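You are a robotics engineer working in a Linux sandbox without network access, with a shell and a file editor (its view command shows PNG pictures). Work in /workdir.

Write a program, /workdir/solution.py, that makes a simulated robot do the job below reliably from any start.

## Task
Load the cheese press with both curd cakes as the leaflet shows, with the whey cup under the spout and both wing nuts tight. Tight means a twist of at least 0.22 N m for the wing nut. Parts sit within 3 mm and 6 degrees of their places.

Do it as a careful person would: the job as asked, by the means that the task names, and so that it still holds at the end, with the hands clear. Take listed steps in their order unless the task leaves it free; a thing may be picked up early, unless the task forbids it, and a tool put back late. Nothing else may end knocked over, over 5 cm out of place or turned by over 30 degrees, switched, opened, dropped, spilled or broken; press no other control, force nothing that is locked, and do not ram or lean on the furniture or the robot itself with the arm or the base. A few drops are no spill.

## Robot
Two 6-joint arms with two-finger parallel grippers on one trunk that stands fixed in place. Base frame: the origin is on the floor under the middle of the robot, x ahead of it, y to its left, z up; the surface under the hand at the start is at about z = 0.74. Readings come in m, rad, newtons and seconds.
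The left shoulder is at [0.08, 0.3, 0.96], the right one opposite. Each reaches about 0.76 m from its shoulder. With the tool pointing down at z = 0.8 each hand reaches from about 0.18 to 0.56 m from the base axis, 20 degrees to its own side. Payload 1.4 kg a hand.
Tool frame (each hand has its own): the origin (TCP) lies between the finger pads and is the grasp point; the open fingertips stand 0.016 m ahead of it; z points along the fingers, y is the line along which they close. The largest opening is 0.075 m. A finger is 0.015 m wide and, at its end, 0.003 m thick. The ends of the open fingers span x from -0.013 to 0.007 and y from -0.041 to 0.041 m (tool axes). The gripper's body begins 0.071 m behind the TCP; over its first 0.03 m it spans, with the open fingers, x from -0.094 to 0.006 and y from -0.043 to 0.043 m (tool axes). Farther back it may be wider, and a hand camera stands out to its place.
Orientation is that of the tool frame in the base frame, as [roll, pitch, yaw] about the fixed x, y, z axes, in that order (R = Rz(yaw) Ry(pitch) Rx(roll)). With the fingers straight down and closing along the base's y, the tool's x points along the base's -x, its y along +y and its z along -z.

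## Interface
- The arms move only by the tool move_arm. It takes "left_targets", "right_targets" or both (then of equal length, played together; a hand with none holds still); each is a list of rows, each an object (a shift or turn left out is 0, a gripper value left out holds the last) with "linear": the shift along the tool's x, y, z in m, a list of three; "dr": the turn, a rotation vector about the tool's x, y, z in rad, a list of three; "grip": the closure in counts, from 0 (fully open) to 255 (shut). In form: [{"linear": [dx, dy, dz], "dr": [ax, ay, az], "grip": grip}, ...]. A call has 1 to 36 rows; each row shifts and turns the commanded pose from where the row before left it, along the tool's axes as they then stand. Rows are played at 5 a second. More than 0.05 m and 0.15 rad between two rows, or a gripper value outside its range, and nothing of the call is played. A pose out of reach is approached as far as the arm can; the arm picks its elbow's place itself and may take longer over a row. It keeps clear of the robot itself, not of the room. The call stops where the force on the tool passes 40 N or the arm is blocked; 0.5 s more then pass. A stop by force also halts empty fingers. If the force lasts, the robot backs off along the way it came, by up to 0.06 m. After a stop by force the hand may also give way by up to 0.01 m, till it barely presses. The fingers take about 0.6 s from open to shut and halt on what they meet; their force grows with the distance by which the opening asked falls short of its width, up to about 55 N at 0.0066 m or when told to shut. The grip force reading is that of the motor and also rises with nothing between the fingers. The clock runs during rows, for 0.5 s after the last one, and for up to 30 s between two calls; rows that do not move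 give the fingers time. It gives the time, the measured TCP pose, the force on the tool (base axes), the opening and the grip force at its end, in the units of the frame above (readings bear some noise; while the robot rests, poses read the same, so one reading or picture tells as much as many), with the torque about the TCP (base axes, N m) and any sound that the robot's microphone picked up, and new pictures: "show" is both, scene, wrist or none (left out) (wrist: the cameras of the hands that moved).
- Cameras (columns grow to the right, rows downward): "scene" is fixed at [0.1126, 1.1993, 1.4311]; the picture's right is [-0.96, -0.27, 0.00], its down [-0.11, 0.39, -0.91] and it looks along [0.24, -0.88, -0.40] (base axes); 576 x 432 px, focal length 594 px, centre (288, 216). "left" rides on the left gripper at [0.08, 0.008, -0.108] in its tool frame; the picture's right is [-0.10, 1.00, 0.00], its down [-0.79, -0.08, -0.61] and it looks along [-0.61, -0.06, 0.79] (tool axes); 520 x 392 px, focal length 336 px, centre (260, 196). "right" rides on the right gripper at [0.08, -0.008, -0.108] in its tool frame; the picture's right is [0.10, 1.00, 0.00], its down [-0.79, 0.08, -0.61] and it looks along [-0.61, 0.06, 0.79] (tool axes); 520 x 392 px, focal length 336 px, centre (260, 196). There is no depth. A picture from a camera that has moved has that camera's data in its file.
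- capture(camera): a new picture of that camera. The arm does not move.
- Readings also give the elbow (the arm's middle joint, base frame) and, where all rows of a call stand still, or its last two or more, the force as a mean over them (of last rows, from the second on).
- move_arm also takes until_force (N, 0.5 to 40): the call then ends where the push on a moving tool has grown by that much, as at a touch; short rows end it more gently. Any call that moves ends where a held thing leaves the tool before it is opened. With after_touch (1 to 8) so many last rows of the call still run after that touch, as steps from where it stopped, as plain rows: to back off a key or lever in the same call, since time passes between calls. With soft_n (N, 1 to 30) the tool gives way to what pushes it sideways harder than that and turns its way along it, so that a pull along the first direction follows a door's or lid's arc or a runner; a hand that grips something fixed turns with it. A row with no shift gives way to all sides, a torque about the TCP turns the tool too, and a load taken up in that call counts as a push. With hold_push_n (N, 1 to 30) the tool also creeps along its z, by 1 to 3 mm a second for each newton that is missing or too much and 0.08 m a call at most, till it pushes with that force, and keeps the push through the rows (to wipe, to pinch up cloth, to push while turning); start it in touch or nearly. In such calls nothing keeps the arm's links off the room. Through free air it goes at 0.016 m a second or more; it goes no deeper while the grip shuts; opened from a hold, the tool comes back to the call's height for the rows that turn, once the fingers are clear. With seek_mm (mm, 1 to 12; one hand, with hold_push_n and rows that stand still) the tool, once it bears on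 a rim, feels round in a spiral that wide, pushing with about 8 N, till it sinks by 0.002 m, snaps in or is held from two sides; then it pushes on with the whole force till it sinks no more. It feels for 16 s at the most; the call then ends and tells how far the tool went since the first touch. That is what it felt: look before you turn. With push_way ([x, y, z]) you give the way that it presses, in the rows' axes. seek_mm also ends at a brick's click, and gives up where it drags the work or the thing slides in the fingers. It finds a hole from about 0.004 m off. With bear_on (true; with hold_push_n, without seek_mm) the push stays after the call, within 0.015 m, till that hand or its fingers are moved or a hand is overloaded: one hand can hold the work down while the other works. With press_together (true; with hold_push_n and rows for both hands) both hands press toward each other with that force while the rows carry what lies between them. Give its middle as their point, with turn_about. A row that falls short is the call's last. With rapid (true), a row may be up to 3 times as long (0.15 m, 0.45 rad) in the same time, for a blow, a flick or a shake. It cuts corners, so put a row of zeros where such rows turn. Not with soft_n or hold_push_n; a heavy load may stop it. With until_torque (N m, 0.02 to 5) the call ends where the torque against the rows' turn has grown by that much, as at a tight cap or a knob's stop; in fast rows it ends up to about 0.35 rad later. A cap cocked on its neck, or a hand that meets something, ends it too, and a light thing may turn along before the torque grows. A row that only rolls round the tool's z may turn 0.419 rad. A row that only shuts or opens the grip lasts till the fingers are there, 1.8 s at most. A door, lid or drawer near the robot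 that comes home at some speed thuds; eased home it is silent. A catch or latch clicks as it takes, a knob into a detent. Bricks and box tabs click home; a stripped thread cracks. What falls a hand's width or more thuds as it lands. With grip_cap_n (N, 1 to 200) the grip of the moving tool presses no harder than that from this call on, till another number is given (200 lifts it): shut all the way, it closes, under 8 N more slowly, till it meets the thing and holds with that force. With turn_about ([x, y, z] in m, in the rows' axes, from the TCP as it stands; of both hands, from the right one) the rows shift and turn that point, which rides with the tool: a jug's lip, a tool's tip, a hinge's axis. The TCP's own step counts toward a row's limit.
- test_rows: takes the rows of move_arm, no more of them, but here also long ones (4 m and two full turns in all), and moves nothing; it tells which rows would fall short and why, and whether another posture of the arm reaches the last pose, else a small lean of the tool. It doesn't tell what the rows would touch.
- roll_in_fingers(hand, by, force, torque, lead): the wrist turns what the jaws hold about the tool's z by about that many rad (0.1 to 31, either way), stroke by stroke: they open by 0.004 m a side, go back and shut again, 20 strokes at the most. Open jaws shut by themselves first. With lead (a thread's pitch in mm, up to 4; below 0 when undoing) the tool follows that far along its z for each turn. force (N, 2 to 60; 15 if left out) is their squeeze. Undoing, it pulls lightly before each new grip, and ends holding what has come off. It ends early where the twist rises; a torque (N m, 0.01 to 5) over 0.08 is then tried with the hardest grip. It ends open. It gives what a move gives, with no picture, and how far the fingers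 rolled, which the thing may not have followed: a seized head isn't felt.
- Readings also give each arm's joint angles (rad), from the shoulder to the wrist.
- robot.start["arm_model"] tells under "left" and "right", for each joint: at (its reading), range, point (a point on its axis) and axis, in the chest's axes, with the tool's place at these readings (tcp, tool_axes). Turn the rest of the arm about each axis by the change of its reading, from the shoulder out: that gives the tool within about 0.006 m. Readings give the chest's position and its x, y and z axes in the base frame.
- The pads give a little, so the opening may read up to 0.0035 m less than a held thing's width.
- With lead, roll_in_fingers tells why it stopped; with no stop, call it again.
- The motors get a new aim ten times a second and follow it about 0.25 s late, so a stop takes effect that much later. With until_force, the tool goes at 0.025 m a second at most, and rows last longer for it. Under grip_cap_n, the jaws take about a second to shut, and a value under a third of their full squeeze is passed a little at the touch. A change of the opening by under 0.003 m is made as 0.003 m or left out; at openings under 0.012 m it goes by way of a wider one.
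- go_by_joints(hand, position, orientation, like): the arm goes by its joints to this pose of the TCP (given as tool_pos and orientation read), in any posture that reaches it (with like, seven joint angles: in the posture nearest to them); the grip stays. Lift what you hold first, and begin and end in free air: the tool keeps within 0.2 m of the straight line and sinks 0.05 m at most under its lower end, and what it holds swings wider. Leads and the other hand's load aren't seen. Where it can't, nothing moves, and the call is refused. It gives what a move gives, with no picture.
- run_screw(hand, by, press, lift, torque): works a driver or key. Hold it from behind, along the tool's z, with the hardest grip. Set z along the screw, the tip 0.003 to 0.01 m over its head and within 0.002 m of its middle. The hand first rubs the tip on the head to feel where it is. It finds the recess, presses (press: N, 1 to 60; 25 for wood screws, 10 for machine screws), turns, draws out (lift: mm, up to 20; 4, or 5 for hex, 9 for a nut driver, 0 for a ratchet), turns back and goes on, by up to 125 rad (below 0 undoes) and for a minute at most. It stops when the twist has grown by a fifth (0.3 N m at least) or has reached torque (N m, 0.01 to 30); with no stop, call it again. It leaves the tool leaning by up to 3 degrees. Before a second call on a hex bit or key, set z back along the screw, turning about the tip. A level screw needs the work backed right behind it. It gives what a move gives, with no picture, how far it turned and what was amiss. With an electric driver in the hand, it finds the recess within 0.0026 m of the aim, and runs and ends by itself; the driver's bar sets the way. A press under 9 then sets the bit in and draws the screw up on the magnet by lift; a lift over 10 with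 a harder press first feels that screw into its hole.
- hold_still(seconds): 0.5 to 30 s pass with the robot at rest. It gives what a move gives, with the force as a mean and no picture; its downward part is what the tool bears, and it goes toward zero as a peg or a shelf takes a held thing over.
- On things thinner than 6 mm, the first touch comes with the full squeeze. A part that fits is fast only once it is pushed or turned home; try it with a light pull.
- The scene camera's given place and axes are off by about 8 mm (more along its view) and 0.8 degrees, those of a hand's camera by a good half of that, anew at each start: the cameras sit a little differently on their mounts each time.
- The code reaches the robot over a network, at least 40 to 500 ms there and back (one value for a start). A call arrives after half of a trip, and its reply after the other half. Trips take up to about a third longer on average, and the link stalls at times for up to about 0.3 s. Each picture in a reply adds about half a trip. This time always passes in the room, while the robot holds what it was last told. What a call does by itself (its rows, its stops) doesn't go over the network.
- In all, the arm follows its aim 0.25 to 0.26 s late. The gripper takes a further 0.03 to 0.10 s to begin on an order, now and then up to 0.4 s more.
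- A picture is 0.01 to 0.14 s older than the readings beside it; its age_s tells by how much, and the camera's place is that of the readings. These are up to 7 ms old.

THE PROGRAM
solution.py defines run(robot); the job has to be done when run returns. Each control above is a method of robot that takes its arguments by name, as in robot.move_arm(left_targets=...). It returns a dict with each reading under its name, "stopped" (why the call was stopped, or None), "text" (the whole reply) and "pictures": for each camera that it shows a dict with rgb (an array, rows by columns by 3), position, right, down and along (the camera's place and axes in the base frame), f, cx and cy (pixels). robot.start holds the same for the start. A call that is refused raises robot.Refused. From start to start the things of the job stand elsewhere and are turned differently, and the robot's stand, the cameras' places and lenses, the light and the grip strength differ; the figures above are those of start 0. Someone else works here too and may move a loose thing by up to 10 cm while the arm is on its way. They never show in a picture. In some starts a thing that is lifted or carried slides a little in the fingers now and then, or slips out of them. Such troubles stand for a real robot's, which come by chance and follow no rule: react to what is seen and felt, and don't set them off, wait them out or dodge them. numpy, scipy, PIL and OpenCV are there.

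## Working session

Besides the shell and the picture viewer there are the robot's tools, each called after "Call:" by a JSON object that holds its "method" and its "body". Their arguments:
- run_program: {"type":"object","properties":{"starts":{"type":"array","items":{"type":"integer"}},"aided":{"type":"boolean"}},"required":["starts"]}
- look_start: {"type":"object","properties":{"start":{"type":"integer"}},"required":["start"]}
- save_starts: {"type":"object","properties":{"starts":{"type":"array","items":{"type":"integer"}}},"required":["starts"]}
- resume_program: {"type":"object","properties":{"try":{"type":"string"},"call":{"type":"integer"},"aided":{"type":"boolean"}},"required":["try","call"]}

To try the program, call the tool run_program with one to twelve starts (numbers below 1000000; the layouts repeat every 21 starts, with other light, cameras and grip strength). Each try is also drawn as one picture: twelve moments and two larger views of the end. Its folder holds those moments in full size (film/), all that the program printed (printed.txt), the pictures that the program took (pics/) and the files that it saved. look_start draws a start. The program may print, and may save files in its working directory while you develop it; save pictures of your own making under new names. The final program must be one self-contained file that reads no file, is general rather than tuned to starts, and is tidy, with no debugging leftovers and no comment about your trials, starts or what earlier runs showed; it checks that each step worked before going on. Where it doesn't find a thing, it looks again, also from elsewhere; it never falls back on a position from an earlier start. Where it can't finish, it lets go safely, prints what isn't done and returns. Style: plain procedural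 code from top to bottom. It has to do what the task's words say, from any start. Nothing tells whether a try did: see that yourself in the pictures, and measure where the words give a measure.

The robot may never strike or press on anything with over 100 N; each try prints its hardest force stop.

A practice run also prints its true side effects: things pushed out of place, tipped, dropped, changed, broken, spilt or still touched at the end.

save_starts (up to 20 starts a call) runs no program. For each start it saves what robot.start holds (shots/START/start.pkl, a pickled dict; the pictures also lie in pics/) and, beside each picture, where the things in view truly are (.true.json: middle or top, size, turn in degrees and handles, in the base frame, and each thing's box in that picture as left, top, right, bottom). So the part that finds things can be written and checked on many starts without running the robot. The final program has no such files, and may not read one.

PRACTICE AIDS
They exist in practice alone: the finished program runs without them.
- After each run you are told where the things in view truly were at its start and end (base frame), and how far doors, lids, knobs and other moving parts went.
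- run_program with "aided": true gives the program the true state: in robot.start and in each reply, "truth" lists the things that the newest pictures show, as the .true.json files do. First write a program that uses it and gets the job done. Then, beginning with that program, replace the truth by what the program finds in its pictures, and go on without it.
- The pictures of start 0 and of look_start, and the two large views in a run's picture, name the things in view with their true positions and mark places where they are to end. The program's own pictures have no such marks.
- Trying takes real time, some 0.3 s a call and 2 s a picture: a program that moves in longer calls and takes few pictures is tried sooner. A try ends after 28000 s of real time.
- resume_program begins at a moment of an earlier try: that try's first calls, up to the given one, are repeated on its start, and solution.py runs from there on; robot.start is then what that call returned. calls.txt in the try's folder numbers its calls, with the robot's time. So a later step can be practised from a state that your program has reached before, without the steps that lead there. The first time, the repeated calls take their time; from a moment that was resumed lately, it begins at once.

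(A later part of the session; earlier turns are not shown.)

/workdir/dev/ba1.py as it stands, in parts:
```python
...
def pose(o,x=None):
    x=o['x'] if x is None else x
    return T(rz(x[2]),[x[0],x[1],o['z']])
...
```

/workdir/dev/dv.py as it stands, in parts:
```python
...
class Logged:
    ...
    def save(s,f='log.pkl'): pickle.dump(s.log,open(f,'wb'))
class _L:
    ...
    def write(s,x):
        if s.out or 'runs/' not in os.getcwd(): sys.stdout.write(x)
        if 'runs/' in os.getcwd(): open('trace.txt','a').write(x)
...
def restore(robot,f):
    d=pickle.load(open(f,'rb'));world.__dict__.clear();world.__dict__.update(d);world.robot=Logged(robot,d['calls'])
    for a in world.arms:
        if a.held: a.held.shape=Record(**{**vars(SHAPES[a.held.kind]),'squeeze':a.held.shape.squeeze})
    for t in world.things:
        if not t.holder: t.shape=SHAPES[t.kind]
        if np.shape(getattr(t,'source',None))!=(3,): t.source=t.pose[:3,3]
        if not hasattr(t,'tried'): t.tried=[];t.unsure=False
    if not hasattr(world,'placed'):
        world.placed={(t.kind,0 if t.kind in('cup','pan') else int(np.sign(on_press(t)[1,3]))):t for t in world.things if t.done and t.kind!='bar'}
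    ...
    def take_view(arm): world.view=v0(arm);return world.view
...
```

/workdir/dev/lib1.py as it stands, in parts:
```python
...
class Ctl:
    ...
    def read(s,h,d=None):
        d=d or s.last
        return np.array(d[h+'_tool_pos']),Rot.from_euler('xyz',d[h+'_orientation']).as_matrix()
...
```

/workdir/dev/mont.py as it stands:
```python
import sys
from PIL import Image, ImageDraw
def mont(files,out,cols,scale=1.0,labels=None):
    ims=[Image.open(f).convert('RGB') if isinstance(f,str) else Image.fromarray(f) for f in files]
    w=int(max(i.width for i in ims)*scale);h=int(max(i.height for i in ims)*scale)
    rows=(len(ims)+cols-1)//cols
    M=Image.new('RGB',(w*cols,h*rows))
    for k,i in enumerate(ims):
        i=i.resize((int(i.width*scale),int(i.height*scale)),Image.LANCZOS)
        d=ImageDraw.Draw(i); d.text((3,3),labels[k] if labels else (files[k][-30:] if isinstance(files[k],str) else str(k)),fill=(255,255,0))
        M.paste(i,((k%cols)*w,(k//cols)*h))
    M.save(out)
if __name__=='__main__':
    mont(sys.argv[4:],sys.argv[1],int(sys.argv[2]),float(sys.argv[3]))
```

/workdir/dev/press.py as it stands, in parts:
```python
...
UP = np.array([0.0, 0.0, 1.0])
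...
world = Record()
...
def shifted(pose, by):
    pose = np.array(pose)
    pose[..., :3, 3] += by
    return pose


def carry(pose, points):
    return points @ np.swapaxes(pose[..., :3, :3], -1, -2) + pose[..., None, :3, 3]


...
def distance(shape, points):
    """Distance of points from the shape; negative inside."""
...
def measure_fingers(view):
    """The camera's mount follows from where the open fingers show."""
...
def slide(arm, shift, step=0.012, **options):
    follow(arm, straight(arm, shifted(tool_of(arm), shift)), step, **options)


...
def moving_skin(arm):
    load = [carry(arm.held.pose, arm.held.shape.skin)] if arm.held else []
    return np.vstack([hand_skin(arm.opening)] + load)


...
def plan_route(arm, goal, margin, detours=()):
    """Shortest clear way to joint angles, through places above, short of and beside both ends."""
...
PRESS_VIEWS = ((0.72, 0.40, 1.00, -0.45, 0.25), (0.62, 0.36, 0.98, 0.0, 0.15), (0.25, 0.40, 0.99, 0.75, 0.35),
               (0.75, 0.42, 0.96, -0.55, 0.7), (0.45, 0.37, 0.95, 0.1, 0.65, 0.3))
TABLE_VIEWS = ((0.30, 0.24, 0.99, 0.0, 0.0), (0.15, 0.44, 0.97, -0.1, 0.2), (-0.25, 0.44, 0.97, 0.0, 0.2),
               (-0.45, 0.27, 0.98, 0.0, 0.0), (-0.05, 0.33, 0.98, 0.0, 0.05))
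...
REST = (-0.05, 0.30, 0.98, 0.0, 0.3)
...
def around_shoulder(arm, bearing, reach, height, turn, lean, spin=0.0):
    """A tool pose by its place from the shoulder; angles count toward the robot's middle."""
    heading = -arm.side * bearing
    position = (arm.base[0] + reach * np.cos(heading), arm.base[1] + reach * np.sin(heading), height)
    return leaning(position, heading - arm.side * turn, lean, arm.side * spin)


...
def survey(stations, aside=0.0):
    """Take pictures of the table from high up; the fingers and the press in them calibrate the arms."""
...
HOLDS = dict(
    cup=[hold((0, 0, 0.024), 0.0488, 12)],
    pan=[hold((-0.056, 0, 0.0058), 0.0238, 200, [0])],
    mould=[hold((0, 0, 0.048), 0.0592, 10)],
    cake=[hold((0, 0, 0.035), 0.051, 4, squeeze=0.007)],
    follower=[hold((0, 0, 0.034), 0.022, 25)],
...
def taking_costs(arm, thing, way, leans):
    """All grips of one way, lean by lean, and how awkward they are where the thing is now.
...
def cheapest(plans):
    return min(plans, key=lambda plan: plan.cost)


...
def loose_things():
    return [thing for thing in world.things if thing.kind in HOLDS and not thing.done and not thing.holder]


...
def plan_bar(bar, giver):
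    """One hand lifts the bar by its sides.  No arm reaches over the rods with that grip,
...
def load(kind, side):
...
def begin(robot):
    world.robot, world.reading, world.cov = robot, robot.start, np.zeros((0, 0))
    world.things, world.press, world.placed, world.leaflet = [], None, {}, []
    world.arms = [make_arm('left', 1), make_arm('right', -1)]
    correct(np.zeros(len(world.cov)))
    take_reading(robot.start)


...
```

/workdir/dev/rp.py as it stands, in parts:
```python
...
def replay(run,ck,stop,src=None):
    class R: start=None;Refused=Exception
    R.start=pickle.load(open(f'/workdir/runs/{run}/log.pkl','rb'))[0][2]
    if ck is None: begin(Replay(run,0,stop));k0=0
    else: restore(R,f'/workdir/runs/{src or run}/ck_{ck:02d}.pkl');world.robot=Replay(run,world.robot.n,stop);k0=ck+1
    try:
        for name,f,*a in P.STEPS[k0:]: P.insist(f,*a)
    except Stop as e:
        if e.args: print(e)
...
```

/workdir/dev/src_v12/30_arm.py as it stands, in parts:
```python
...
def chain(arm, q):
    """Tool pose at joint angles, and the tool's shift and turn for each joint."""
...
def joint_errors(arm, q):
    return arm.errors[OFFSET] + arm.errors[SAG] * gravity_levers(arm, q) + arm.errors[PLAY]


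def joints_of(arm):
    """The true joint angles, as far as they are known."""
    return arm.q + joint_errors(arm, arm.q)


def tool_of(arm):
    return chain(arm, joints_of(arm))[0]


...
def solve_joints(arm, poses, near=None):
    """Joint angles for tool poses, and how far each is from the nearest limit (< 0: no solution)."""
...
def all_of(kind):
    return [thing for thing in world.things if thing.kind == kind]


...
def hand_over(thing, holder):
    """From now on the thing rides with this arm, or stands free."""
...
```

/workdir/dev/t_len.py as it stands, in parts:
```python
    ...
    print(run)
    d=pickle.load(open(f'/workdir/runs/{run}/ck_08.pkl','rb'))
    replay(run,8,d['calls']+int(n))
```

```bash
cd /workdir/dev; grep -n "def hand_over" -A16 src/30_arm.py; grep -n "def joints_of" -A4 src/30_arm.py; grep -n "def tool_of" -A4 src/30_arm.py; cat > t_lr.py <<'EOF'
# routes of the bar to the hand-over, and plan costs, with and without the leaflet
from rp import *
import sys
class R: start=None;Refused=Exception
def route_gap(arm,route,L):
    qs=np.vstack([np.linspace(a,b,40) for a,b in zip([joints_of(arm)]+list(route),route)])
    pts=carry(inv(L[0][1])@chain(arm,qs)[0],moving_skin(arm)).reshape(-1,3)
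    return distance(L[0][0],pts).min()
for f in sorted(glob.glob('/tmp/lv/*.leaf'))[int(sys.argv[1])::2]:
    run=f[8:-5];L=pickle.load(open(f,'rb'))
    if not os.path.exists(f'/workdir/runs/{run}/ck_08.pkl'): print(run,'no ck');continue
    R.start=pickle.load(open(f'/workdir/runs/{run}/log.pkl','rb'))[0][2];out=[]
    for leaf in ([],L):
        restore(R,f'/workdir/runs/{run}/ck_08.pkl');world.leaflet=leaf
        for a in world.arms: a.q=solve_joints(a,around_shoulder(a,*REST))[0][0]
        bar=all_of('bar')[0];plan=cheapest([plan_bar(bar,a) for a in world.arms]);arm=plan.arm
        q=solve_joints(arm,bar.pose@plan.grip)[0][0];arm.q=q-joint_errors(arm,q);arm.opening=0.032;hand_over(bar,arm)
        q=solve_joints(arm,shifted(tool_of(arm),0.025*UP))[0][0];arm.q=q-joint_errors(arm,q)
        goal=solve_joints(arm,plan.meeting@inv(bar.pose))[0][0]
        for k,(margin,det) in enumerate(((0.022,()),(0.012,()),(0.01,(-0.12,-0.05,0.05,0.12)))):
            route=plan_route(arm,goal,margin,det)
            if route is not None: break
        out.append(f"cost {plan.cost:.1f} try {k} legs {0 if route is None else len(route)} gap {1e3*route_gap(arm,route,L) if route is not None else np.nan:.0f}")
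    costs=[]
    for leaf in ([],L):
        restore(R,f'/workdir/runs/{run}/ck_00.pkl');world.leaflet=leaf
        costs.append([min(taking_costs(a,t,w,w.leans)[1].min() for a in world.arms for w in HOLDS[t.kind]) for t in loose_things()])
    print(run,'layout',int(run.split('start')[1])%21,' | '.join(out),'| take cost change',np.nanmax(np.abs(np.subtract(*costs))).round(2),flush=True)
EOF
export OMP_NUM_THREADS=1 OPENBLAS_NUM_THREADS=1; (timeout 500 python3 t_lr.py 0 > /tmp/a.txt 2>&1 & timeout 500 python3 t_lr.py 1 > /tmp/b.txt 2>&1; wait); cat /tmp/a.txt /tmp/b.txt
```

```text
194:def hand_over(thing, holder):
195-    """From now on the thing rides with this arm, or stands free."""
196-    twists, place = thing_twists(thing), place_of(thing)
197-    if thing.holder:
198-        thing.holder.held = None
199-    thing.holder, thing.pose, thing.shape = holder, place, SHAPES[thing.kind]
200-    if holder:
201-        holder.held, thing.pose = thing, inv(tool_of(holder)) @ place
202-        twists -= adjoint(inv(thing.pose)) @ tool_twists(holder)
203-    change = np.eye(len(world.cov))
204-    change[thing.index] = twists
205-    world.cov = change @ world.cov @ change.T
206-
207-
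208-def hand_parts(opening):
209-    """The solids of a hand in its tool frame."""
210-    fingers = [(shape, frame((0, s * opening / 2, 0))) for shape, s in zip(FINGERS, SIDES)]
75:def joints_of(arm):
76-    """The true joint angles, as far as they are known."""
77-    return arm.q + joint_errors(arm, arm.q)
78-
79-
80:def tool_of(arm):
81-    return chain(arm, joints_of(arm))[0]
82-
83-
84-def mount_of(arm):
033_start33 layout 12 cost 3.8 try 0 legs 2 gap -31 | cost 3.8 try 0 legs 3 gap 26 | take cost change 0.0
036_start101 no ck
036_start103 no ck
036_start49 no ck
036_start52 no ck
037_start105 no ck
037_start107 layout 2 cost 4.5 try 0 legs 2 gap 214 | cost 4.5 try 0 legs 2 gap 214 | take cost change 0.0
037_start110 layout 5 cost 3.8 try 0 legs 2 gap 148 | cost 3.8 try 0 legs 2 gap 148 | take cost change 0.0
039_start202 layout 13 cost 3.8 try 0 legs 2 gap 82 | cost 3.8 try 0 legs 2 gap 82 | take cost change 0.0
039_start205 layout 16 cost 4.1 try 0 legs 2 gap 170 | cost 4.1 try 0 legs 2 gap 170 | take cost change 0.0
039_start207 layout 18 cost 4.6 try 0 legs 2 gap 173 | cost 4.6 try 0 legs 2 gap 173 | take cost change 0.0
050_start109 layout 4 cost 4.6 try 0 legs 1 gap 12 | cost 4.6 try 0 legs 2 gap 24 | take cost change 0.0
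050_start204 layout 15 cost 4.0 try 0 legs 2 gap 88 | cost 4.0 try 0 legs 2 gap 88 | take cost change 0.0
050_start304 layout 10 cost 4.7 try 0 legs 2 gap 131 | cost 4.7 try 0 legs 2 gap 131 | take cost change 0.0
050_start309 layout 15 cost 4.0 try 0 legs 2 gap 86 | cost 4.0 try 0 legs 2 gap 86 | take cost change 0.0
036_start100 no ck
036_start102 no ck
036_start47 no ck
036_start51 no ck
037_start104 no ck
037_start106 layout 1 cost 4.0 try 0 legs 2 gap 127 | cost 4.0 try 0 legs 2 gap 127 | take cost change 0.0
037_start108 no ck
039_start200 layout 11 cost 4.0 try 0 legs 2 gap 201 | cost 4.0 try 0 legs 2 gap 201 | take cost change 0.0
039_start203 layout 14 cost 3.6 try 0 legs 2 gap 148 | cost 3.6 try 0 legs 2 gap 148 | take cost change 0.0
039_start206 layout 17 cost 3.7 try 0 legs 2 gap 112 | cost 3.7 try 0 legs 2 gap 112 | take cost change 0.0
039_start208 layout 19 cost 3.9 try 0 legs 2 gap 98 | cost 3.9 try 0 legs 2 gap 98 | take cost change 0.0
050_start201 layout 12 cost 3.9 try 0 legs 2 gap -27 | cost 3.9 try 0 legs 3 gap 31 | take cost change 0.0
050_start302 layout 8 cost 4.0 try 0 legs 2 gap 56 | cost 4.0 try 0 legs 2 gap 56 | take cost change 0.0
050_start306 layout 12 cost 3.9 try 0 legs 2 gap -32 | cost 3.9 try 0 legs 3 gap 27 | take cost change 0.0
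```

```bash
cd /workdir; cp dev/press.py solution.py; cp dev/press.py dev/cand_053.py; python3 - <<'EOF'
s=open('dev/dv.py').read()
s=s.replace("    if not hasattr(world,'placed'):","    if not hasattr(world,'leaflet'): world.leaflet=[]\n    if not hasattr(world,'placed'):")
open('dev/dv.py','w').write(s)
EOF
awk 'length>124' solution.py | wc -l; cd dev; timeout 200 python3 - <<'EOF'
from rp import *
replay('050_start306',None,75)
print(world.leaflet[0][1][:3,3],len(world.things))
EOF
```

```text
0
diverged at 75: capture vs move_arm
[ 0.64 -0.11  0.74] 13
```

Call:
{"method": "run_program", "body": {"starts": [340,341,342,343,344,345,346,347,348,349,350,351]}}

```text
start 340: the program ran to its end; ended at 3121 s after 1950 calls; force stops 0; side effects: none; picture: runs/053_start340/film.png
truly, at the start (base frame, m): whey pan middle [0.646, 0.304, 0.749], turned -123.0 degrees; cheese mould middle [0.418, 0.355, 0.775], turned -91.0 degrees; curd cake middle [0.382, -0.139, 0.774], turned -112.0 degrees; wooden follower middle [0.525, -0.126, 0.767], turned -72.0 degrees; cheese mould middle [0.386, 0.223, 0.775], turned -55.0 degrees; curd cake middle [0.351, -0.217, 0.774], turned -112.0 degrees; wooden follower middle [0.5, -0.213, 0.767], turned -82.0 degrees; pressure bar middle [0.505, -0.359, 0.748], turned -2.0 degrees; whey cup middle [0.367, 0.43, 0.762], turned -89.0 degrees; wing nut middle [0.414, -0.461, 0.751], turned -117.0 degrees; wing nut middle [0.568, -0.453, 0.751], turned -119.0 degrees; curd board middle [0.366, -0.178, 0.746], turned -112.0 degrees; press leaflet middle [0.745, -0.075, 0.873], turned -99.0 degrees
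truly, at the end (base frame, m): whey pan middle [0.646, 0.304, 0.749], turned -123.0 degrees; cheese mould middle [0.418, 0.355, 0.775], turned -91.0 degrees; curd cake middle [0.382, -0.139, 0.774], turned -112.0 degrees; wooden follower middle [0.525, -0.126, 0.767], turned -72.0 degrees; cheese mould middle [0.386, 0.223, 0.775], turned -55.0 degrees; curd cake middle [0.351, -0.217, 0.774], turned -112.0 degrees; wooden follower middle [0.5, -0.213, 0.767], turned -82.0 degrees; pressure bar middle [0.505, -0.359, 0.748], turned -2.0 degrees; whey cup middle [0.367, 0.43, 0.762], turned -89.0 degrees; wing nut middle [0.414, -0.461, 0.751], turned -117.0 degrees; wing nut middle [0.568, -0.453, 0.751], turned -119.0 degrees; curd board middle [0.366, -0.178, 0.746], turned -112.0 degrees
Mishap: not found: cup.
Mishap: not found: cup.
Mishap: not found: cup.
Mishap: not found: cup.
Mishap: not found: cup.
Mishap: not found: cup.
Mishap: not found: cup.
Mishap: not found: cup.
Mishap: not found: cup.
Mishap: not found: cup.
Mishap: not found: cup.
Mishap: not found: cup.
Mishap: not found: cup.
Mishap: not found: cup.
Mishap: not found: cup.
Not done: finding the parts, the cup, the pan, the right mould, the left mould, the left cake, the right cake, the left follower, the right follower, the bar, the right nut, the left nut, tightening the nuts.

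start 341: the program ran to its end; ended at 1866 s after 896 calls; force stops 0; side effects: none; picture: runs/053_start341/film.png
truly, at the start (base frame, m): whey pan middle [0.58, 0.27, 0.749], turned -79.0 degrees; cheese mould middle [0.309, 0.22, 0.775], turned -68.0 degrees; curd cake middle [0.356, -0.139, 0.774], turned -100.0 degrees; wooden follower middle [0.64, -0.225, 0.767], turned -91.0 degrees; cheese mould middle [0.449, 0.226, 0.775], turned -83.0 degrees; curd cake middle [0.342, -0.222, 0.774], turned -100.0 degrees; wooden follower middle [0.555, -0.256, 0.767], turned -93.0 degrees; pressure bar middle [0.523, -0.386, 0.748], turned -9.0 degrees; whey cup middle [0.491, 0.428, 0.762], turned -84.0 degrees; wing nut middle [0.58, -0.499, 0.751], turned -81.0 degrees; curd board middle [0.349, -0.181, 0.746], turned -100.0 degrees; press leaflet middle [0.786, 0.131, 0.873], turned -96.0 degrees
truly, at the end (base frame, m): whey pan middle [0.524, -0.001, 0.811], turned -90.0 degrees; cheese mould middle [0.539, 0.04, 0.841], turned 5.0 degrees; wooden follower middle [0.538, 0.039, 0.882], turned -61.0 degrees; cheese mould middle [0.538, -0.04, 0.841], turned -72.0 degrees; wooden follower middle [0.539, -0.041, 0.882], turned -72.0 degrees; pressure bar middle [0.537, -0.001, 0.917], turned 90.0 degrees; whey cup middle [0.449, 0.0, 0.772], turned -64.0 degrees; wing nut middle [0.538, 0.1, 0.936], turned 146.0 degrees; wing nut middle [0.538, -0.1, 0.936], turned -72.0 degrees; curd board middle [0.349, -0.181, 0.746], turned -100.0 degrees
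The press is loaded and both nuts are tight.

start 342: the program ran to its end; ended at 1797 s after 826 calls; force stops 0; side effects: none; picture: runs/053_start342/film.png
truly, at the start (base frame, m): whey pan middle [0.56, 0.283, 0.749], turned -95.0 degrees; cheese mould middle [0.346, 0.212, 0.775], turned -117.0 degrees; curd cake middle [0.397, -0.203, 0.774], turned -115.0 degrees; wooden follower middle [0.644, -0.198, 0.767], turned -120.0 degrees; cheese mould middle [0.439, 0.256, 0.775], turned -105.0 degrees; curd cake middle [0.362, -0.279, 0.774], turned -115.0 degrees; wooden follower middle [0.533, -0.206, 0.767], turned -120.0 degrees; pressure bar middle [0.439, -0.399, 0.748], turned 6.0 degrees; whey cup middle [0.421, 0.445, 0.762], turned -98.0 degrees; wing nut middle [0.458, -0.504, 0.751], turned -111.0 degrees; wing nut middle [0.531, -0.498, 0.751], turned -70.0 degrees; curd board middle [0.38, -0.241, 0.746], turned -115.0 degrees
truly, at the end (base frame, m): whey pan middle [0.522, 0.001, 0.811], turned -90.0 degrees; cheese mould middle [0.537, 0.04, 0.841], turned -49.0 degrees; wooden follower middle [0.538, 0.04, 0.882], turned -110.0 degrees; cheese mould middle [0.538, -0.04, 0.841], turned -84.0 degrees; wooden follower middle [0.538, -0.04, 0.882], turned -159.0 degrees; pressure bar middle [0.537, -0.001, 0.917], turned 90.0 degrees; whey cup middle [0.448, -0.001, 0.772], turned -68.0 degrees; wing nut middle [0.538, 0.1, 0.936], turned -140.0 degrees; wing nut middle [0.538, -0.1, 0.935], turned -60.0 degrees; curd board middle [0.38, -0.241, 0.746], turned -115.0 degrees
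The press is loaded and both nuts are tight.

start 343: the program ran to its end; ended at 2073 s after 950 calls; force stops 0; side effects: none; picture: runs/053_start343/film.png
truly, at the start (base frame, m): whey pan middle [0.645, 0.305, 0.749], turned -120.0 degrees; cheese mould middle [0.412, 0.312, 0.775], turned -79.0 degrees; curd cake middle [0.43, -0.22, 0.774], turned -92.0 degrees; wooden follower middle [0.53, -0.198, 0.767], turned -64.0 degrees; cheese mould middle [0.485, 0.172, 0.775], turned -87.0 degrees; curd cake middle [0.427, -0.304, 0.774], turned -92.0 degrees; wooden follower middle [0.64, -0.328, 0.767], turned -111.0 degrees; pressure bar middle [0.561, -0.4, 0.748], turned 3.0 degrees; whey cup middle [0.353, 0.41, 0.762], turned -93.0 degrees; wing nut middle [0.437, -0.48, 0.751], turned -101.0 degrees; wing nut middle [0.502, -0.493, 0.751], turned -124.0 degrees; curd board middle [0.428, -0.262, 0.746], turned -92.0 degrees; press leaflet middle [0.742, -0.06, 0.873], turned -96.0 degrees
truly, at the end (base frame, m): whey pan middle [0.522, 0.0, 0.811], turned -89.0 degrees; cheese mould middle [0.537, -0.04, 0.841], turned -90.0 degrees; wooden follower middle [0.536, 0.04, 0.882], turned -66.0 degrees; cheese mould middle [0.537, 0.04, 0.841], turned -29.0 degrees; wooden follower middle [0.537, -0.039, 0.881], turned -101.0 degrees; pressure bar middle [0.539, -0.001, 0.917], turned 90.0 degrees; whey cup middle [0.449, -0.001, 0.772], turned -52.0 degrees; wing nut middle [0.538, 0.1, 0.936], turned -114.0 degrees; wing nut middle [0.538, -0.1, 0.935], turned 160.0 degrees; curd board middle [0.428, -0.262, 0.746], turned -92.0 degrees
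Mishap: the mould is not where it was.
Mishap: the right arm stopped in row 7 (right hand): the held thing left the tool; the commanded pose is now the measured one.
The press is loaded and both nuts are tight.

start 344: the program ran to its end; ended at 2203 s after 895 calls; force stops 0; side effects: none; picture: runs/053_start344/film.png
truly, at the start (base frame, m): whey pan middle [0.555, 0.26, 0.749], turned -91.0 degrees; cheese mould middle [0.319, 0.3, 0.775], turned -105.0 degrees; curd cake middle [0.339, -0.204, 0.774], turned -66.0 degrees; wooden follower middle [0.486, -0.227, 0.767], turned -88.0 degrees; cheese mould middle [0.427, 0.21, 0.775], turned -106.0 degrees; curd cake middle [0.373, -0.281, 0.774], turned -66.0 degrees; wooden follower middle [0.559, -0.322, 0.767], turned -78.0 degrees; pressure bar middle [0.627, -0.396, 0.748], turned -1.0 degrees; whey cup middle [0.494, 0.391, 0.762], turned -106.0 degrees; wing nut middle [0.424, -0.45, 0.751], turned -86.0 degrees; wing nut middle [0.458, -0.378, 0.751], turned -120.0 degrees; curd board middle [0.356, -0.243, 0.746], turned -66.0 degrees; entrance block middle [0.435, -0.945, 0.752], turned 0.0 degrees; press leaflet middle [0.75, 0.022, 0.873], turned -88.0 degrees
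truly, at the end (base frame, m): whey pan middle [0.523, 0.0, 0.811], turned -89.0 degrees; cheese mould middle [0.538, 0.04, 0.841], turned -171.0 degrees; wooden follower middle [0.539, -0.04, 0.882], turned -58.0 degrees; cheese mould middle [0.538, -0.04, 0.841], turned 174.0 degrees; wooden follower middle [0.538, 0.039, 0.882], turned -19.0 degrees; pressure bar middle [0.538, 0.001, 0.917], turned 90.0 degrees; whey cup middle [0.449, 0.0, 0.772], turned -75.0 degrees; wing nut middle [0.538, -0.1, 0.936], turned -60.0 degrees; wing nut middle [0.538, 0.1, 0.935], turned 114.0 degrees; curd board middle [0.356, -0.243, 0.746], turned -66.0 degrees
Mishap: the right arm stopped in row 6 (right hand): the held thing left the tool; the commanded pose is now the measured one.
The press is loaded and both nuts are tight.

start 345: the program ran to its end; ended at 1996 s after 966 calls; force stops 0; side effects: none; picture: runs/053_start345/film.png
truly, at the start (base frame, m): whey pan middle [0.682, 0.249, 0.749], turned -66.0 degrees; cheese mould middle [0.36, 0.337, 0.775], turned -109.0 degrees; curd cake middle [0.369, -0.15, 0.774], turned -87.0 degrees; wooden follower middle [0.509, -0.231, 0.767], turned -100.0 degrees; cheese mould middle [0.461, 0.227, 0.775], turned -85.0 degrees; curd cake middle [0.373, -0.234, 0.774], turned -87.0 degrees; wooden follower middle [0.571, -0.316, 0.767], turned -81.0 degrees; pressure bar middle [0.478, -0.397, 0.748], turned 8.0 degrees; whey cup middle [0.423, 0.435, 0.762], turned -123.0 degrees; wing nut middle [0.389, -0.501, 0.751], turned -114.0 degrees; wing nut middle [0.637, -0.39, 0.751], turned -96.0 degrees; curd board middle [0.371, -0.192, 0.746], turned -87.0 degrees; press leaflet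 middle [0.733, -0.09, 0.873], turned -85.0 degrees
truly, at the end (base frame, m): whey pan middle [0.524, 0.0, 0.811], turned -90.0 degrees; cheese mould middle [0.538, 0.039, 0.841], turned -58.0 degrees; wooden follower middle [0.538, -0.043, 0.882], turned -68.0 degrees; cheese mould middle [0.538, -0.042, 0.841], turned -178.0 degrees; wooden follower middle [0.539, 0.039, 0.882], turned -12.0 degrees; pressure bar middle [0.538, -0.001, 0.917], turned 90.0 degrees; whey cup middle [0.448, -0.001, 0.772], turned -97.0 degrees; wing nut middle [0.538, 0.1, 0.935], turned 114.0 degrees; wing nut middle [0.538, -0.1, 0.936], turned -56.0 degrees; curd board middle [0.371, -0.192, 0.746], turned -87.0 degrees
The press is loaded and both nuts are tight.

start 346: the program ran to its end; ended at 3402 s after 1385 calls; force stops 0; side effects: none; picture: runs/053_start346/film.png
truly, at the start (base frame, m): whey pan middle [0.55, 0.274, 0.749], turned -92.0 degrees; cheese mould middle [0.382, 0.366, 0.775], turned -90.0 degrees; curd cake middle [0.381, -0.161, 0.774], turned -88.0 degrees; wooden follower middle [0.671, -0.125, 0.767], turned -62.0 degrees; cheese mould middle [0.424, 0.232, 0.775], turned -107.0 degrees; curd cake middle [0.385, -0.245, 0.774], turned -88.0 degrees; wooden follower middle [0.682, -0.261, 0.767], turned -70.0 degrees; pressure bar middle [0.573, -0.34, 0.748], turned -6.0 degrees; whey cup middle [0.363, 0.503, 0.762], turned -58.0 degrees; wing nut middle [0.46, -0.417, 0.751], turned -116.0 degrees; wing nut middle [0.415, -0.37, 0.751], turned -95.0 degrees; curd board middle [0.383, -0.203, 0.746], turned -88.0 degrees; press leaflet middle [0.772, 0.158, 0.873], turned -85.0 degrees
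truly, at the end (base frame, m): whey pan middle [0.524, 0.049, 0.811], turned -90.0 degrees; cheese mould middle [0.539, 0.01, 0.841], turned -104.0 degrees; wooden follower middle [0.539, 0.01, 0.882], turned -71.0 degrees; cheese mould middle [0.54, 0.089, 0.841], turned 133.0 degrees; wooden follower middle [0.539, 0.09, 0.882], turned -28.0 degrees; pressure bar middle [0.538, 0.05, 0.917], turned 90.0 degrees; whey cup middle [0.449, 0.05, 0.772], turned -37.0 degrees; wing nut middle [0.538, 0.15, 0.936], turned -57.0 degrees; curd board middle [0.383, -0.203, 0.746], turned -88.0 degrees
Mishap: the left arm stopped in row 15 (left hand): the held thing left the tool; the commanded pose is now the measured one.
Mishap: the right arm fell short of its aim.
Mishap: the mould is not where it was.
Mishap: the mould does not go into its seat.
Mishap: the mould does not sit in its place.
The press is loaded and both nuts are tight.

start 347: the program ran to its end; ended at 2255 s after 940 calls; force stops 0; side effects: none; picture: runs/053_start347/film.png
truly, at the start (base frame, m): whey pan middle [0.574, 0.299, 0.749], turned -98.0 degrees; cheese mould middle [0.325, 0.207, 0.775], turned -101.0 degrees; curd cake middle [0.36, -0.122, 0.774], turned -72.0 degrees; wooden follower middle [0.622, -0.152, 0.767], turned -124.0 degrees; cheese mould middle [0.421, 0.257, 0.775], turned -77.0 degrees; curd cake middle [0.385, -0.202, 0.774], turned -72.0 degrees; wooden follower middle [0.525, -0.268, 0.767], turned -64.0 degrees; pressure bar middle [0.479, -0.384, 0.748], turned -5.0 degrees; whey cup middle [0.406, 0.395, 0.762], turned -98.0 degrees; wing nut middle [0.425, -0.47, 0.751], turned -75.0 degrees; wing nut middle [0.48, -0.482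, 0.751], turned -114.0 degrees; curd board middle [0.373, -0.162, 0.746], turned -72.0 degrees
truly, at the end (base frame, m): whey pan middle [0.524, -0.001, 0.811], turned -90.0 degrees; cheese mould middle [0.539, 0.04, 0.841], turned -24.0 degrees; wooden follower middle [0.538, -0.041, 0.882], turned 177.0 degrees; cheese mould middle [0.539, -0.04, 0.841], turned -84.0 degrees; wooden follower middle [0.54, 0.039, 0.882], turned 16.0 degrees; pressure bar middle [0.538, -0.001, 0.917], turned 90.0 degrees; whey cup middle [0.448, -0.001, 0.772], turned -58.0 degrees; wing nut middle [0.538, -0.1, 0.936], turned -93.0 degrees; wing nut middle [0.538, 0.1, 0.936], turned -68.0 degrees; curd board middle [0.373, -0.162, 0.746], turned -72.0 degrees
Mishap: the left arm stopped in row 8 (left hand): the held thing left the tool; the commanded pose is now the measured one.
Mishap: the follower is not where it was.
The press is loaded and both nuts are tight.

start 348: the program did not end by itself; ended at 82 s after 46 calls; force stops 0; side effects: none; picture: runs/053_start348/film.png
truly, at the start (base frame, m): whey pan middle [0.592, 0.277, 0.749], turned -73.0 degrees; cheese mould middle [0.35, 0.266, 0.775], turned -94.0 degrees; curd cake middle [0.335, -0.125, 0.774], turned -58.0 degrees; wooden follower middle [0.538, -0.162, 0.767], turned -104.0 degrees; cheese mould middle [0.446, 0.267, 0.775], turned -114.0 degrees; curd cake middle [0.381, -0.196, 0.774], turned -58.0 degrees; wooden follower middle [0.547, -0.267, 0.767], turned -104.0 degrees; pressure bar middle [0.591, -0.398, 0.748], turned 0.0 degrees; whey cup middle [0.529, 0.465, 0.762], turned -106.0 degrees; wing nut middle [0.419, -0.484, 0.751], turned -65.0 degrees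; wing nut middle [0.469, -0.472, 0.751], turned -107.0 degrees; curd board middle [0.358, -0.16, 0.746], turned -58.0 degrees; press leaflet middle [0.736, -0.125, 0.873], turned -99.0 degrees
truly, at the end (base frame, m): whey pan middle [0.592, 0.277, 0.749], turned -73.0 degrees; cheese mould middle [0.35, 0.266, 0.775], turned -94.0 degrees; curd cake middle [0.335, -0.125, 0.774], turned -58.0 degrees; wooden follower middle [0.538, -0.162, 0.767], turned -104.0 degrees; cheese mould middle [0.446, 0.267, 0.775], turned -114.0 degrees; curd cake middle [0.381, -0.196, 0.774], turned -58.0 degrees; wooden follower middle [0.547, -0.267, 0.767], turned -104.0 degrees; pressure bar middle [0.591, -0.398, 0.748], turned 0.0 degrees; whey cup middle [0.529, 0.465, 0.762], turned -106.0 degrees; wing nut middle [0.419, -0.484, 0.751], turned -65.0 degrees; wing nut middle [0.469, -0.472, 0.751], turned -107.0 degrees; curd board middle [0.358, -0.16, 0.746], turned -58.0 degrees; press leaflet middle [0.736, -0.125, 0.873], turned -99.0 degrees

start 349: the program ran to its end; ended at 2238 s after 947 calls; force stops 0; side effects: none; picture: runs/053_start349/film.png
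truly, at the start (base frame, m): whey pan middle [0.656, 0.293, 0.749], turned -103.0 degrees; cheese mould middle [0.352, 0.222, 0.775], turned -67.0 degrees; curd cake middle [0.377, -0.18, 0.774], turned -113.0 degrees; wooden follower middle [0.543, -0.188, 0.767], turned -103.0 degrees; cheese mould middle [0.487, 0.24, 0.775], turned -62.0 degrees; curd cake middle [0.345, -0.257, 0.774], turned -113.0 degrees; wooden follower middle [0.601, -0.285, 0.767], turned -63.0 degrees; pressure bar middle [0.51, -0.392, 0.748], turned -8.0 degrees; whey cup middle [0.515, 0.479, 0.762], turned -89.0 degrees; wing nut middle [0.368, -0.5, 0.751], turned -106.0 degrees; wing nut middle [0.543, -0.482, 0.751], turned -53.0 degrees; curd board middle [0.361, -0.219, 0.746], turned -113.0 degrees; press leaflet middle [0.764, -0.045, 0.873], turned -86.0 degrees
truly, at the end (base frame, m): whey pan middle [0.524, -0.001, 0.811], turned -90.0 degrees; cheese mould middle [0.538, 0.039, 0.841], turned -178.0 degrees; wooden follower middle [0.538, -0.04, 0.882], turned -153.0 degrees; cheese mould middle [0.538, -0.04, 0.841], turned -62.0 degrees; wooden follower middle [0.538, 0.04, 0.882], turned -6.0 degrees; pressure bar middle [0.538, 0.0, 0.917], turned 90.0 degrees; whey cup middle [0.449, 0.001, 0.772], turned -75.0 degrees; wing nut middle [0.538, 0.1, 0.935], turned 86.0 degrees; wing nut middle [0.538, -0.1, 0.936], turned -60.0 degrees; curd board middle [0.361, -0.219, 0.746], turned -113.0 degrees
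Mishap: the left arm stopped in row 13 (left hand): the held thing left the tool; the commanded pose is now the measured one.
Mishap: the bar is not where it was.
The press is loaded and both nuts are tight.

start 350: the program ran to its end; ended at 2946 s after 1213 calls; force stops 0; side effects: none; picture: runs/053_start350/film.png
truly, at the start (base frame, m): whey pan middle [0.63, 0.269, 0.749], turned -71.0 degrees; cheese mould middle [0.49, 0.312, 0.775], turned -107.0 degrees; curd cake middle [0.42, -0.209, 0.774], turned -80.0 degrees; wooden follower middle [0.677, -0.227, 0.767], turned -97.0 degrees; cheese mould middle [0.475, 0.188, 0.775], turned -98.0 degrees; curd cake middle [0.434, -0.292, 0.774], turned -80.0 degrees; wooden follower middle [0.543, -0.3, 0.767], turned -84.0 degrees; pressure bar middle [0.57, -0.392, 0.748], turned 5.0 degrees; whey cup middle [0.459, 0.396, 0.762], turned -71.0 degrees; wing nut middle [0.367, -0.471, 0.751], turned -54.0 degrees; wing nut middle [0.465, -0.469, 0.751], turned -52.0 degrees; curd board middle [0.427, -0.25, 0.746], turned -80.0 degrees
truly, at the end (base frame, m): whey pan middle [0.573, -0.001, 0.811], turned -90.0 degrees; cheese mould middle [0.589, -0.041, 0.841], turned -106.0 degrees; wooden follower middle [0.589, 0.038, 0.881], turned -65.0 degrees; cheese mould middle [0.588, 0.039, 0.841], turned -118.0 degrees; wooden follower middle [0.589, -0.042, 0.881], turned -105.0 degrees; pressure bar middle [0.588, 0.0, 0.916], turned 89.0 degrees; whey cup middle [0.498, -0.001, 0.772], turned -40.0 degrees; wing nut middle [0.588, 0.1, 0.934], turned -143.0 degrees; wing nut middle [0.588, -0.1, 0.935], turned -80.0 degrees; curd board middle [0.427, -0.25, 0.746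], turned -80.0 degrees
Mishap: the right arm stopped in row 17 (right hand): the held thing left the tool; the commanded pose is now the measured one.
Mishap: the right arm fell short of its aim.
The press is loaded and both nuts are tight.

start 351: the program did not end by itself; ended at 95 s after 46 calls; force stops 0; side effects: none; picture: runs/053_start351/film.png
truly, at the start (base frame, m): whey pan middle [0.568, 0.263, 0.749], turned -80.0 degrees; cheese mould middle [0.386, 0.345, 0.775], turned -116.0 degrees; curd cake middle [0.366, -0.144, 0.774], turned -94.0 degrees; wooden follower middle [0.489, -0.173, 0.767], turned -53.0 degrees; cheese mould middle [0.428, 0.226, 0.775], turned -118.0 degrees; curd cake middle [0.36, -0.228, 0.774], turned -94.0 degrees; wooden follower middle [0.486, -0.269, 0.767], turned -66.0 degrees; pressure bar middle [0.588, -0.399, 0.748], turned 2.0 degrees; whey cup middle [0.528, 0.456, 0.762], turned -116.0 degrees; wing nut middle [0.424, -0.474, 0.751], turned -52.0 degrees; wing nut middle [0.609, -0.507, 0.751], turned -87.0 degrees; curd board middle [0.363, -0.186, 0.746], turned -94.0 degrees
truly, at the end (base frame, m): whey pan middle [0.568, 0.263, 0.749], turned -80.0 degrees; cheese mould middle [0.386, 0.345, 0.775], turned -116.0 degrees; curd cake middle [0.366, -0.144, 0.774], turned -94.0 degrees; wooden follower middle [0.489, -0.173, 0.767], turned -53.0 degrees; cheese mould middle [0.428, 0.226, 0.775], turned -118.0 degrees; curd cake middle [0.36, -0.228, 0.774], turned -94.0 degrees; wooden follower middle [0.486, -0.269, 0.767], turned -66.0 degrees; pressure bar middle [0.588, -0.399, 0.748], turned 2.0 degrees; whey cup middle [0.528, 0.456, 0.762], turned -116.0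 degrees; wing nut middle [0.424, -0.474, 0.751], turned -52.0 degrees; wing nut middle [0.609, -0.507, 0.751], turned -87.0 degrees; curd board middle [0.363, -0.186, 0.746], turned -94.0 degrees
```

```bash
cd /workdir; for s in 348 351; do echo == $s; ls runs/053_start$s; cat runs/053_start$s/printed.txt | tail -5; tail -3 runs/053_start$s/calls.txt; done; sed -n 40,52p runs/053_start341/calls.txt; sed -n 40,52p runs/052_start320/calls.txt; free -m; cat /sys/fs/cgroup/memory.max /sys/fs/cgroup/memory.events /sys/fs/cgroup/memory.peak 2>&1; dmesg 2>/dev/null | tail -8; ls -la /tmp/lv | head -4; du -sh /tmp/lv; df /tmp | tail -1
```

```text
== 348
calls.txt
film
film.png
pics
printed.txt
solution.py
44 79.2 s move_arm
45 79.4 s capture
46 81.8 s move_arm
== 351
calls.txt
film
film.png
pics
printed.txt
solution.py
44 91.4 s move_arm
45 91.9 s capture
46 94.5 s move_arm
40 64.5 s move_arm
41 64.6 s capture
42 67.7 s move_arm
43 67.8 s capture
44 70.5 s move_arm
45 70.6 s capture
46 72.7 s move_arm
47 96.7 s move_arm
48 99.5 s move_arm
49 99.6 s capture
50 102.1 s move_arm
51 102.2 s capture
52 105.1 s move_arm
40 80.8 s move_arm
41 81.1 s capture
42 84.7 s move_arm
43 85.1 s capture
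44 88.2 s move_arm
45 88.7 s capture
46 91.4 s move_arm
47 111.6 s move_arm
48 112.0 s capture
49 114.8 s move_arm
50 115.2 s capture
51 118.4 s move_arm
52 118.7 s capture
               total        used        free      shared  buff/cache   available
Mem:            3984         361        3664          13         165        3623
Swap:              0           0           0
cat: /sys/fs/cgroup/memory.max: No such file or directory
cat: /sys/fs/cgroup/memory.events: No such file or directory
cat: /sys/fs/cgroup/memory.peak: No such file or directory
total 3820196
drwxr-xr-x 2 agent agent      4096 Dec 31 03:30 .
drwxrwxrwt 5 root  root       4096 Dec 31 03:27 ..
-rw-r--r-- 1 agent agent      2222 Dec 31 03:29 033_start33.leaf
3.7G	/tmp/lv
/dev/vda       264212084 17428952  67640656  21% /
```

```bash
cd /workdir; L=$(ls runs/053_start340/pics/*.png | sort -V | head -16); python3 dev/mont.py dev/m.png 4 0.85 $L; ls runs/053_start340/pics/*.png | wc -l
```

```text
933
```

View /workdir/dev/m.png

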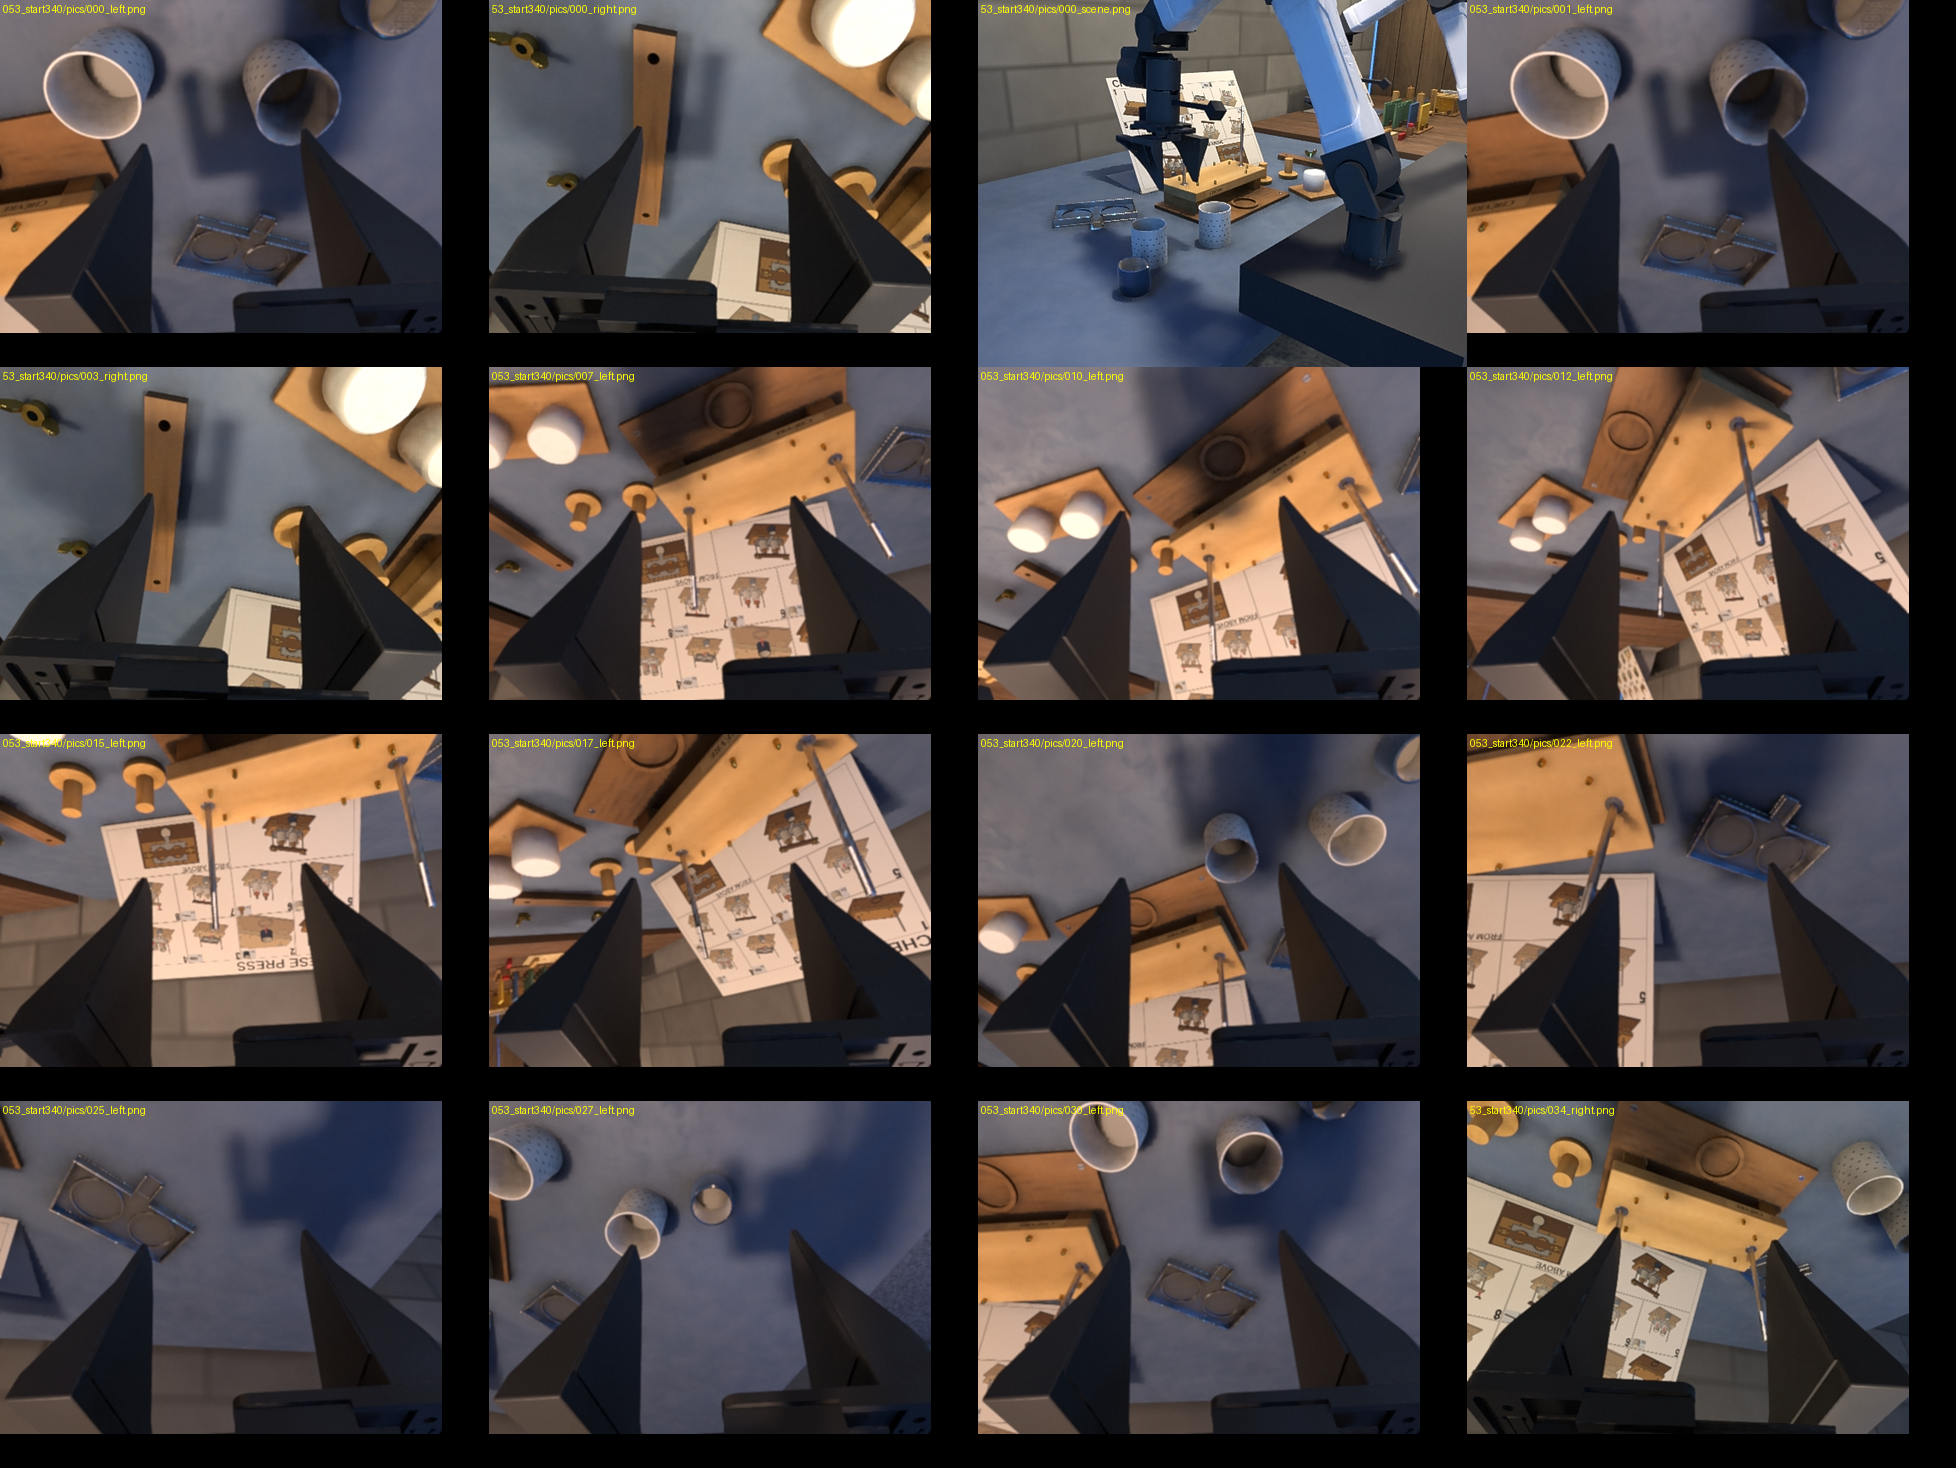

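```bash
cd /workdir; rm -rf /tmp/lv/036* /tmp/lv/037*; cat > solution.py <<'EOF'
import sys; sys.path.insert(0,'/workdir/dev')
from dv import *
def run(robot):
    begin(Logged(robot))
    for arm in world.arms:
        measure_fingers(take_view(arm))
        slide(arm, (REST[2] - tool_of(arm)[2, 3]) * UP, 0.025)
    for aside in (0,-0.14): survey(PRESS_VIEWS + TABLE_VIEWS, aside)
    open('trace.txt','w').write('[0 start\n');world.robot.save()
EOF
```

```text
(no output)
```

Call:
{"method": "run_program", "body": {"starts": [340], "aided": true}}

```text
start 340: the program ran to its end; ended at 140 s after 88 calls; force stops 0; side effects: none; picture: runs/054_start340/film.png
truly, at the start (base frame, m): whey pan middle [0.646, 0.304, 0.749], turned -123.0 degrees; cheese mould middle [0.418, 0.355, 0.775], turned -91.0 degrees; curd cake middle [0.382, -0.139, 0.774], turned -112.0 degrees; wooden follower middle [0.525, -0.126, 0.767], turned -72.0 degrees; cheese mould middle [0.386, 0.223, 0.775], turned -55.0 degrees; curd cake middle [0.351, -0.217, 0.774], turned -112.0 degrees; wooden follower middle [0.5, -0.213, 0.767], turned -82.0 degrees; pressure bar middle [0.505, -0.359, 0.748], turned -2.0 degrees; whey cup middle [0.367, 0.43, 0.762], turned -89.0 degrees; wing nut middle [0.414, -0.461, 0.751], turned -117.0 degrees; wing nut middle [0.568, -0.453, 0.751], turned -119.0 degrees; curd board middle [0.366, -0.178, 0.746], turned -112.0 degrees; press leaflet middle [0.745, -0.075, 0.873], turned -99.0 degrees
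truly, at the end (base frame, m): whey pan middle [0.646, 0.304, 0.749], turned -123.0 degrees; cheese mould middle [0.418, 0.355, 0.775], turned -91.0 degrees; curd cake middle [0.382, -0.139, 0.774], turned -112.0 degrees; wooden follower middle [0.525, -0.126, 0.767], turned -72.0 degrees; cheese mould middle [0.386, 0.223, 0.775], turned -55.0 degrees; curd cake middle [0.351, -0.217, 0.774], turned -112.0 degrees; wooden follower middle [0.5, -0.213, 0.767], turned -82.0 degrees; pressure bar middle [0.505, -0.359, 0.748], turned -2.0 degrees; whey cup middle [0.367, 0.43, 0.762], turned -89.0 degrees; wing nut middle [0.414, -0.461, 0.751], turned -117.0 degrees; wing nut middle [0.568, -0.453, 0.751], turned -119.0 degrees; curd board middle [0.366, -0.178, 0.746], turned -112.0 degrees
```

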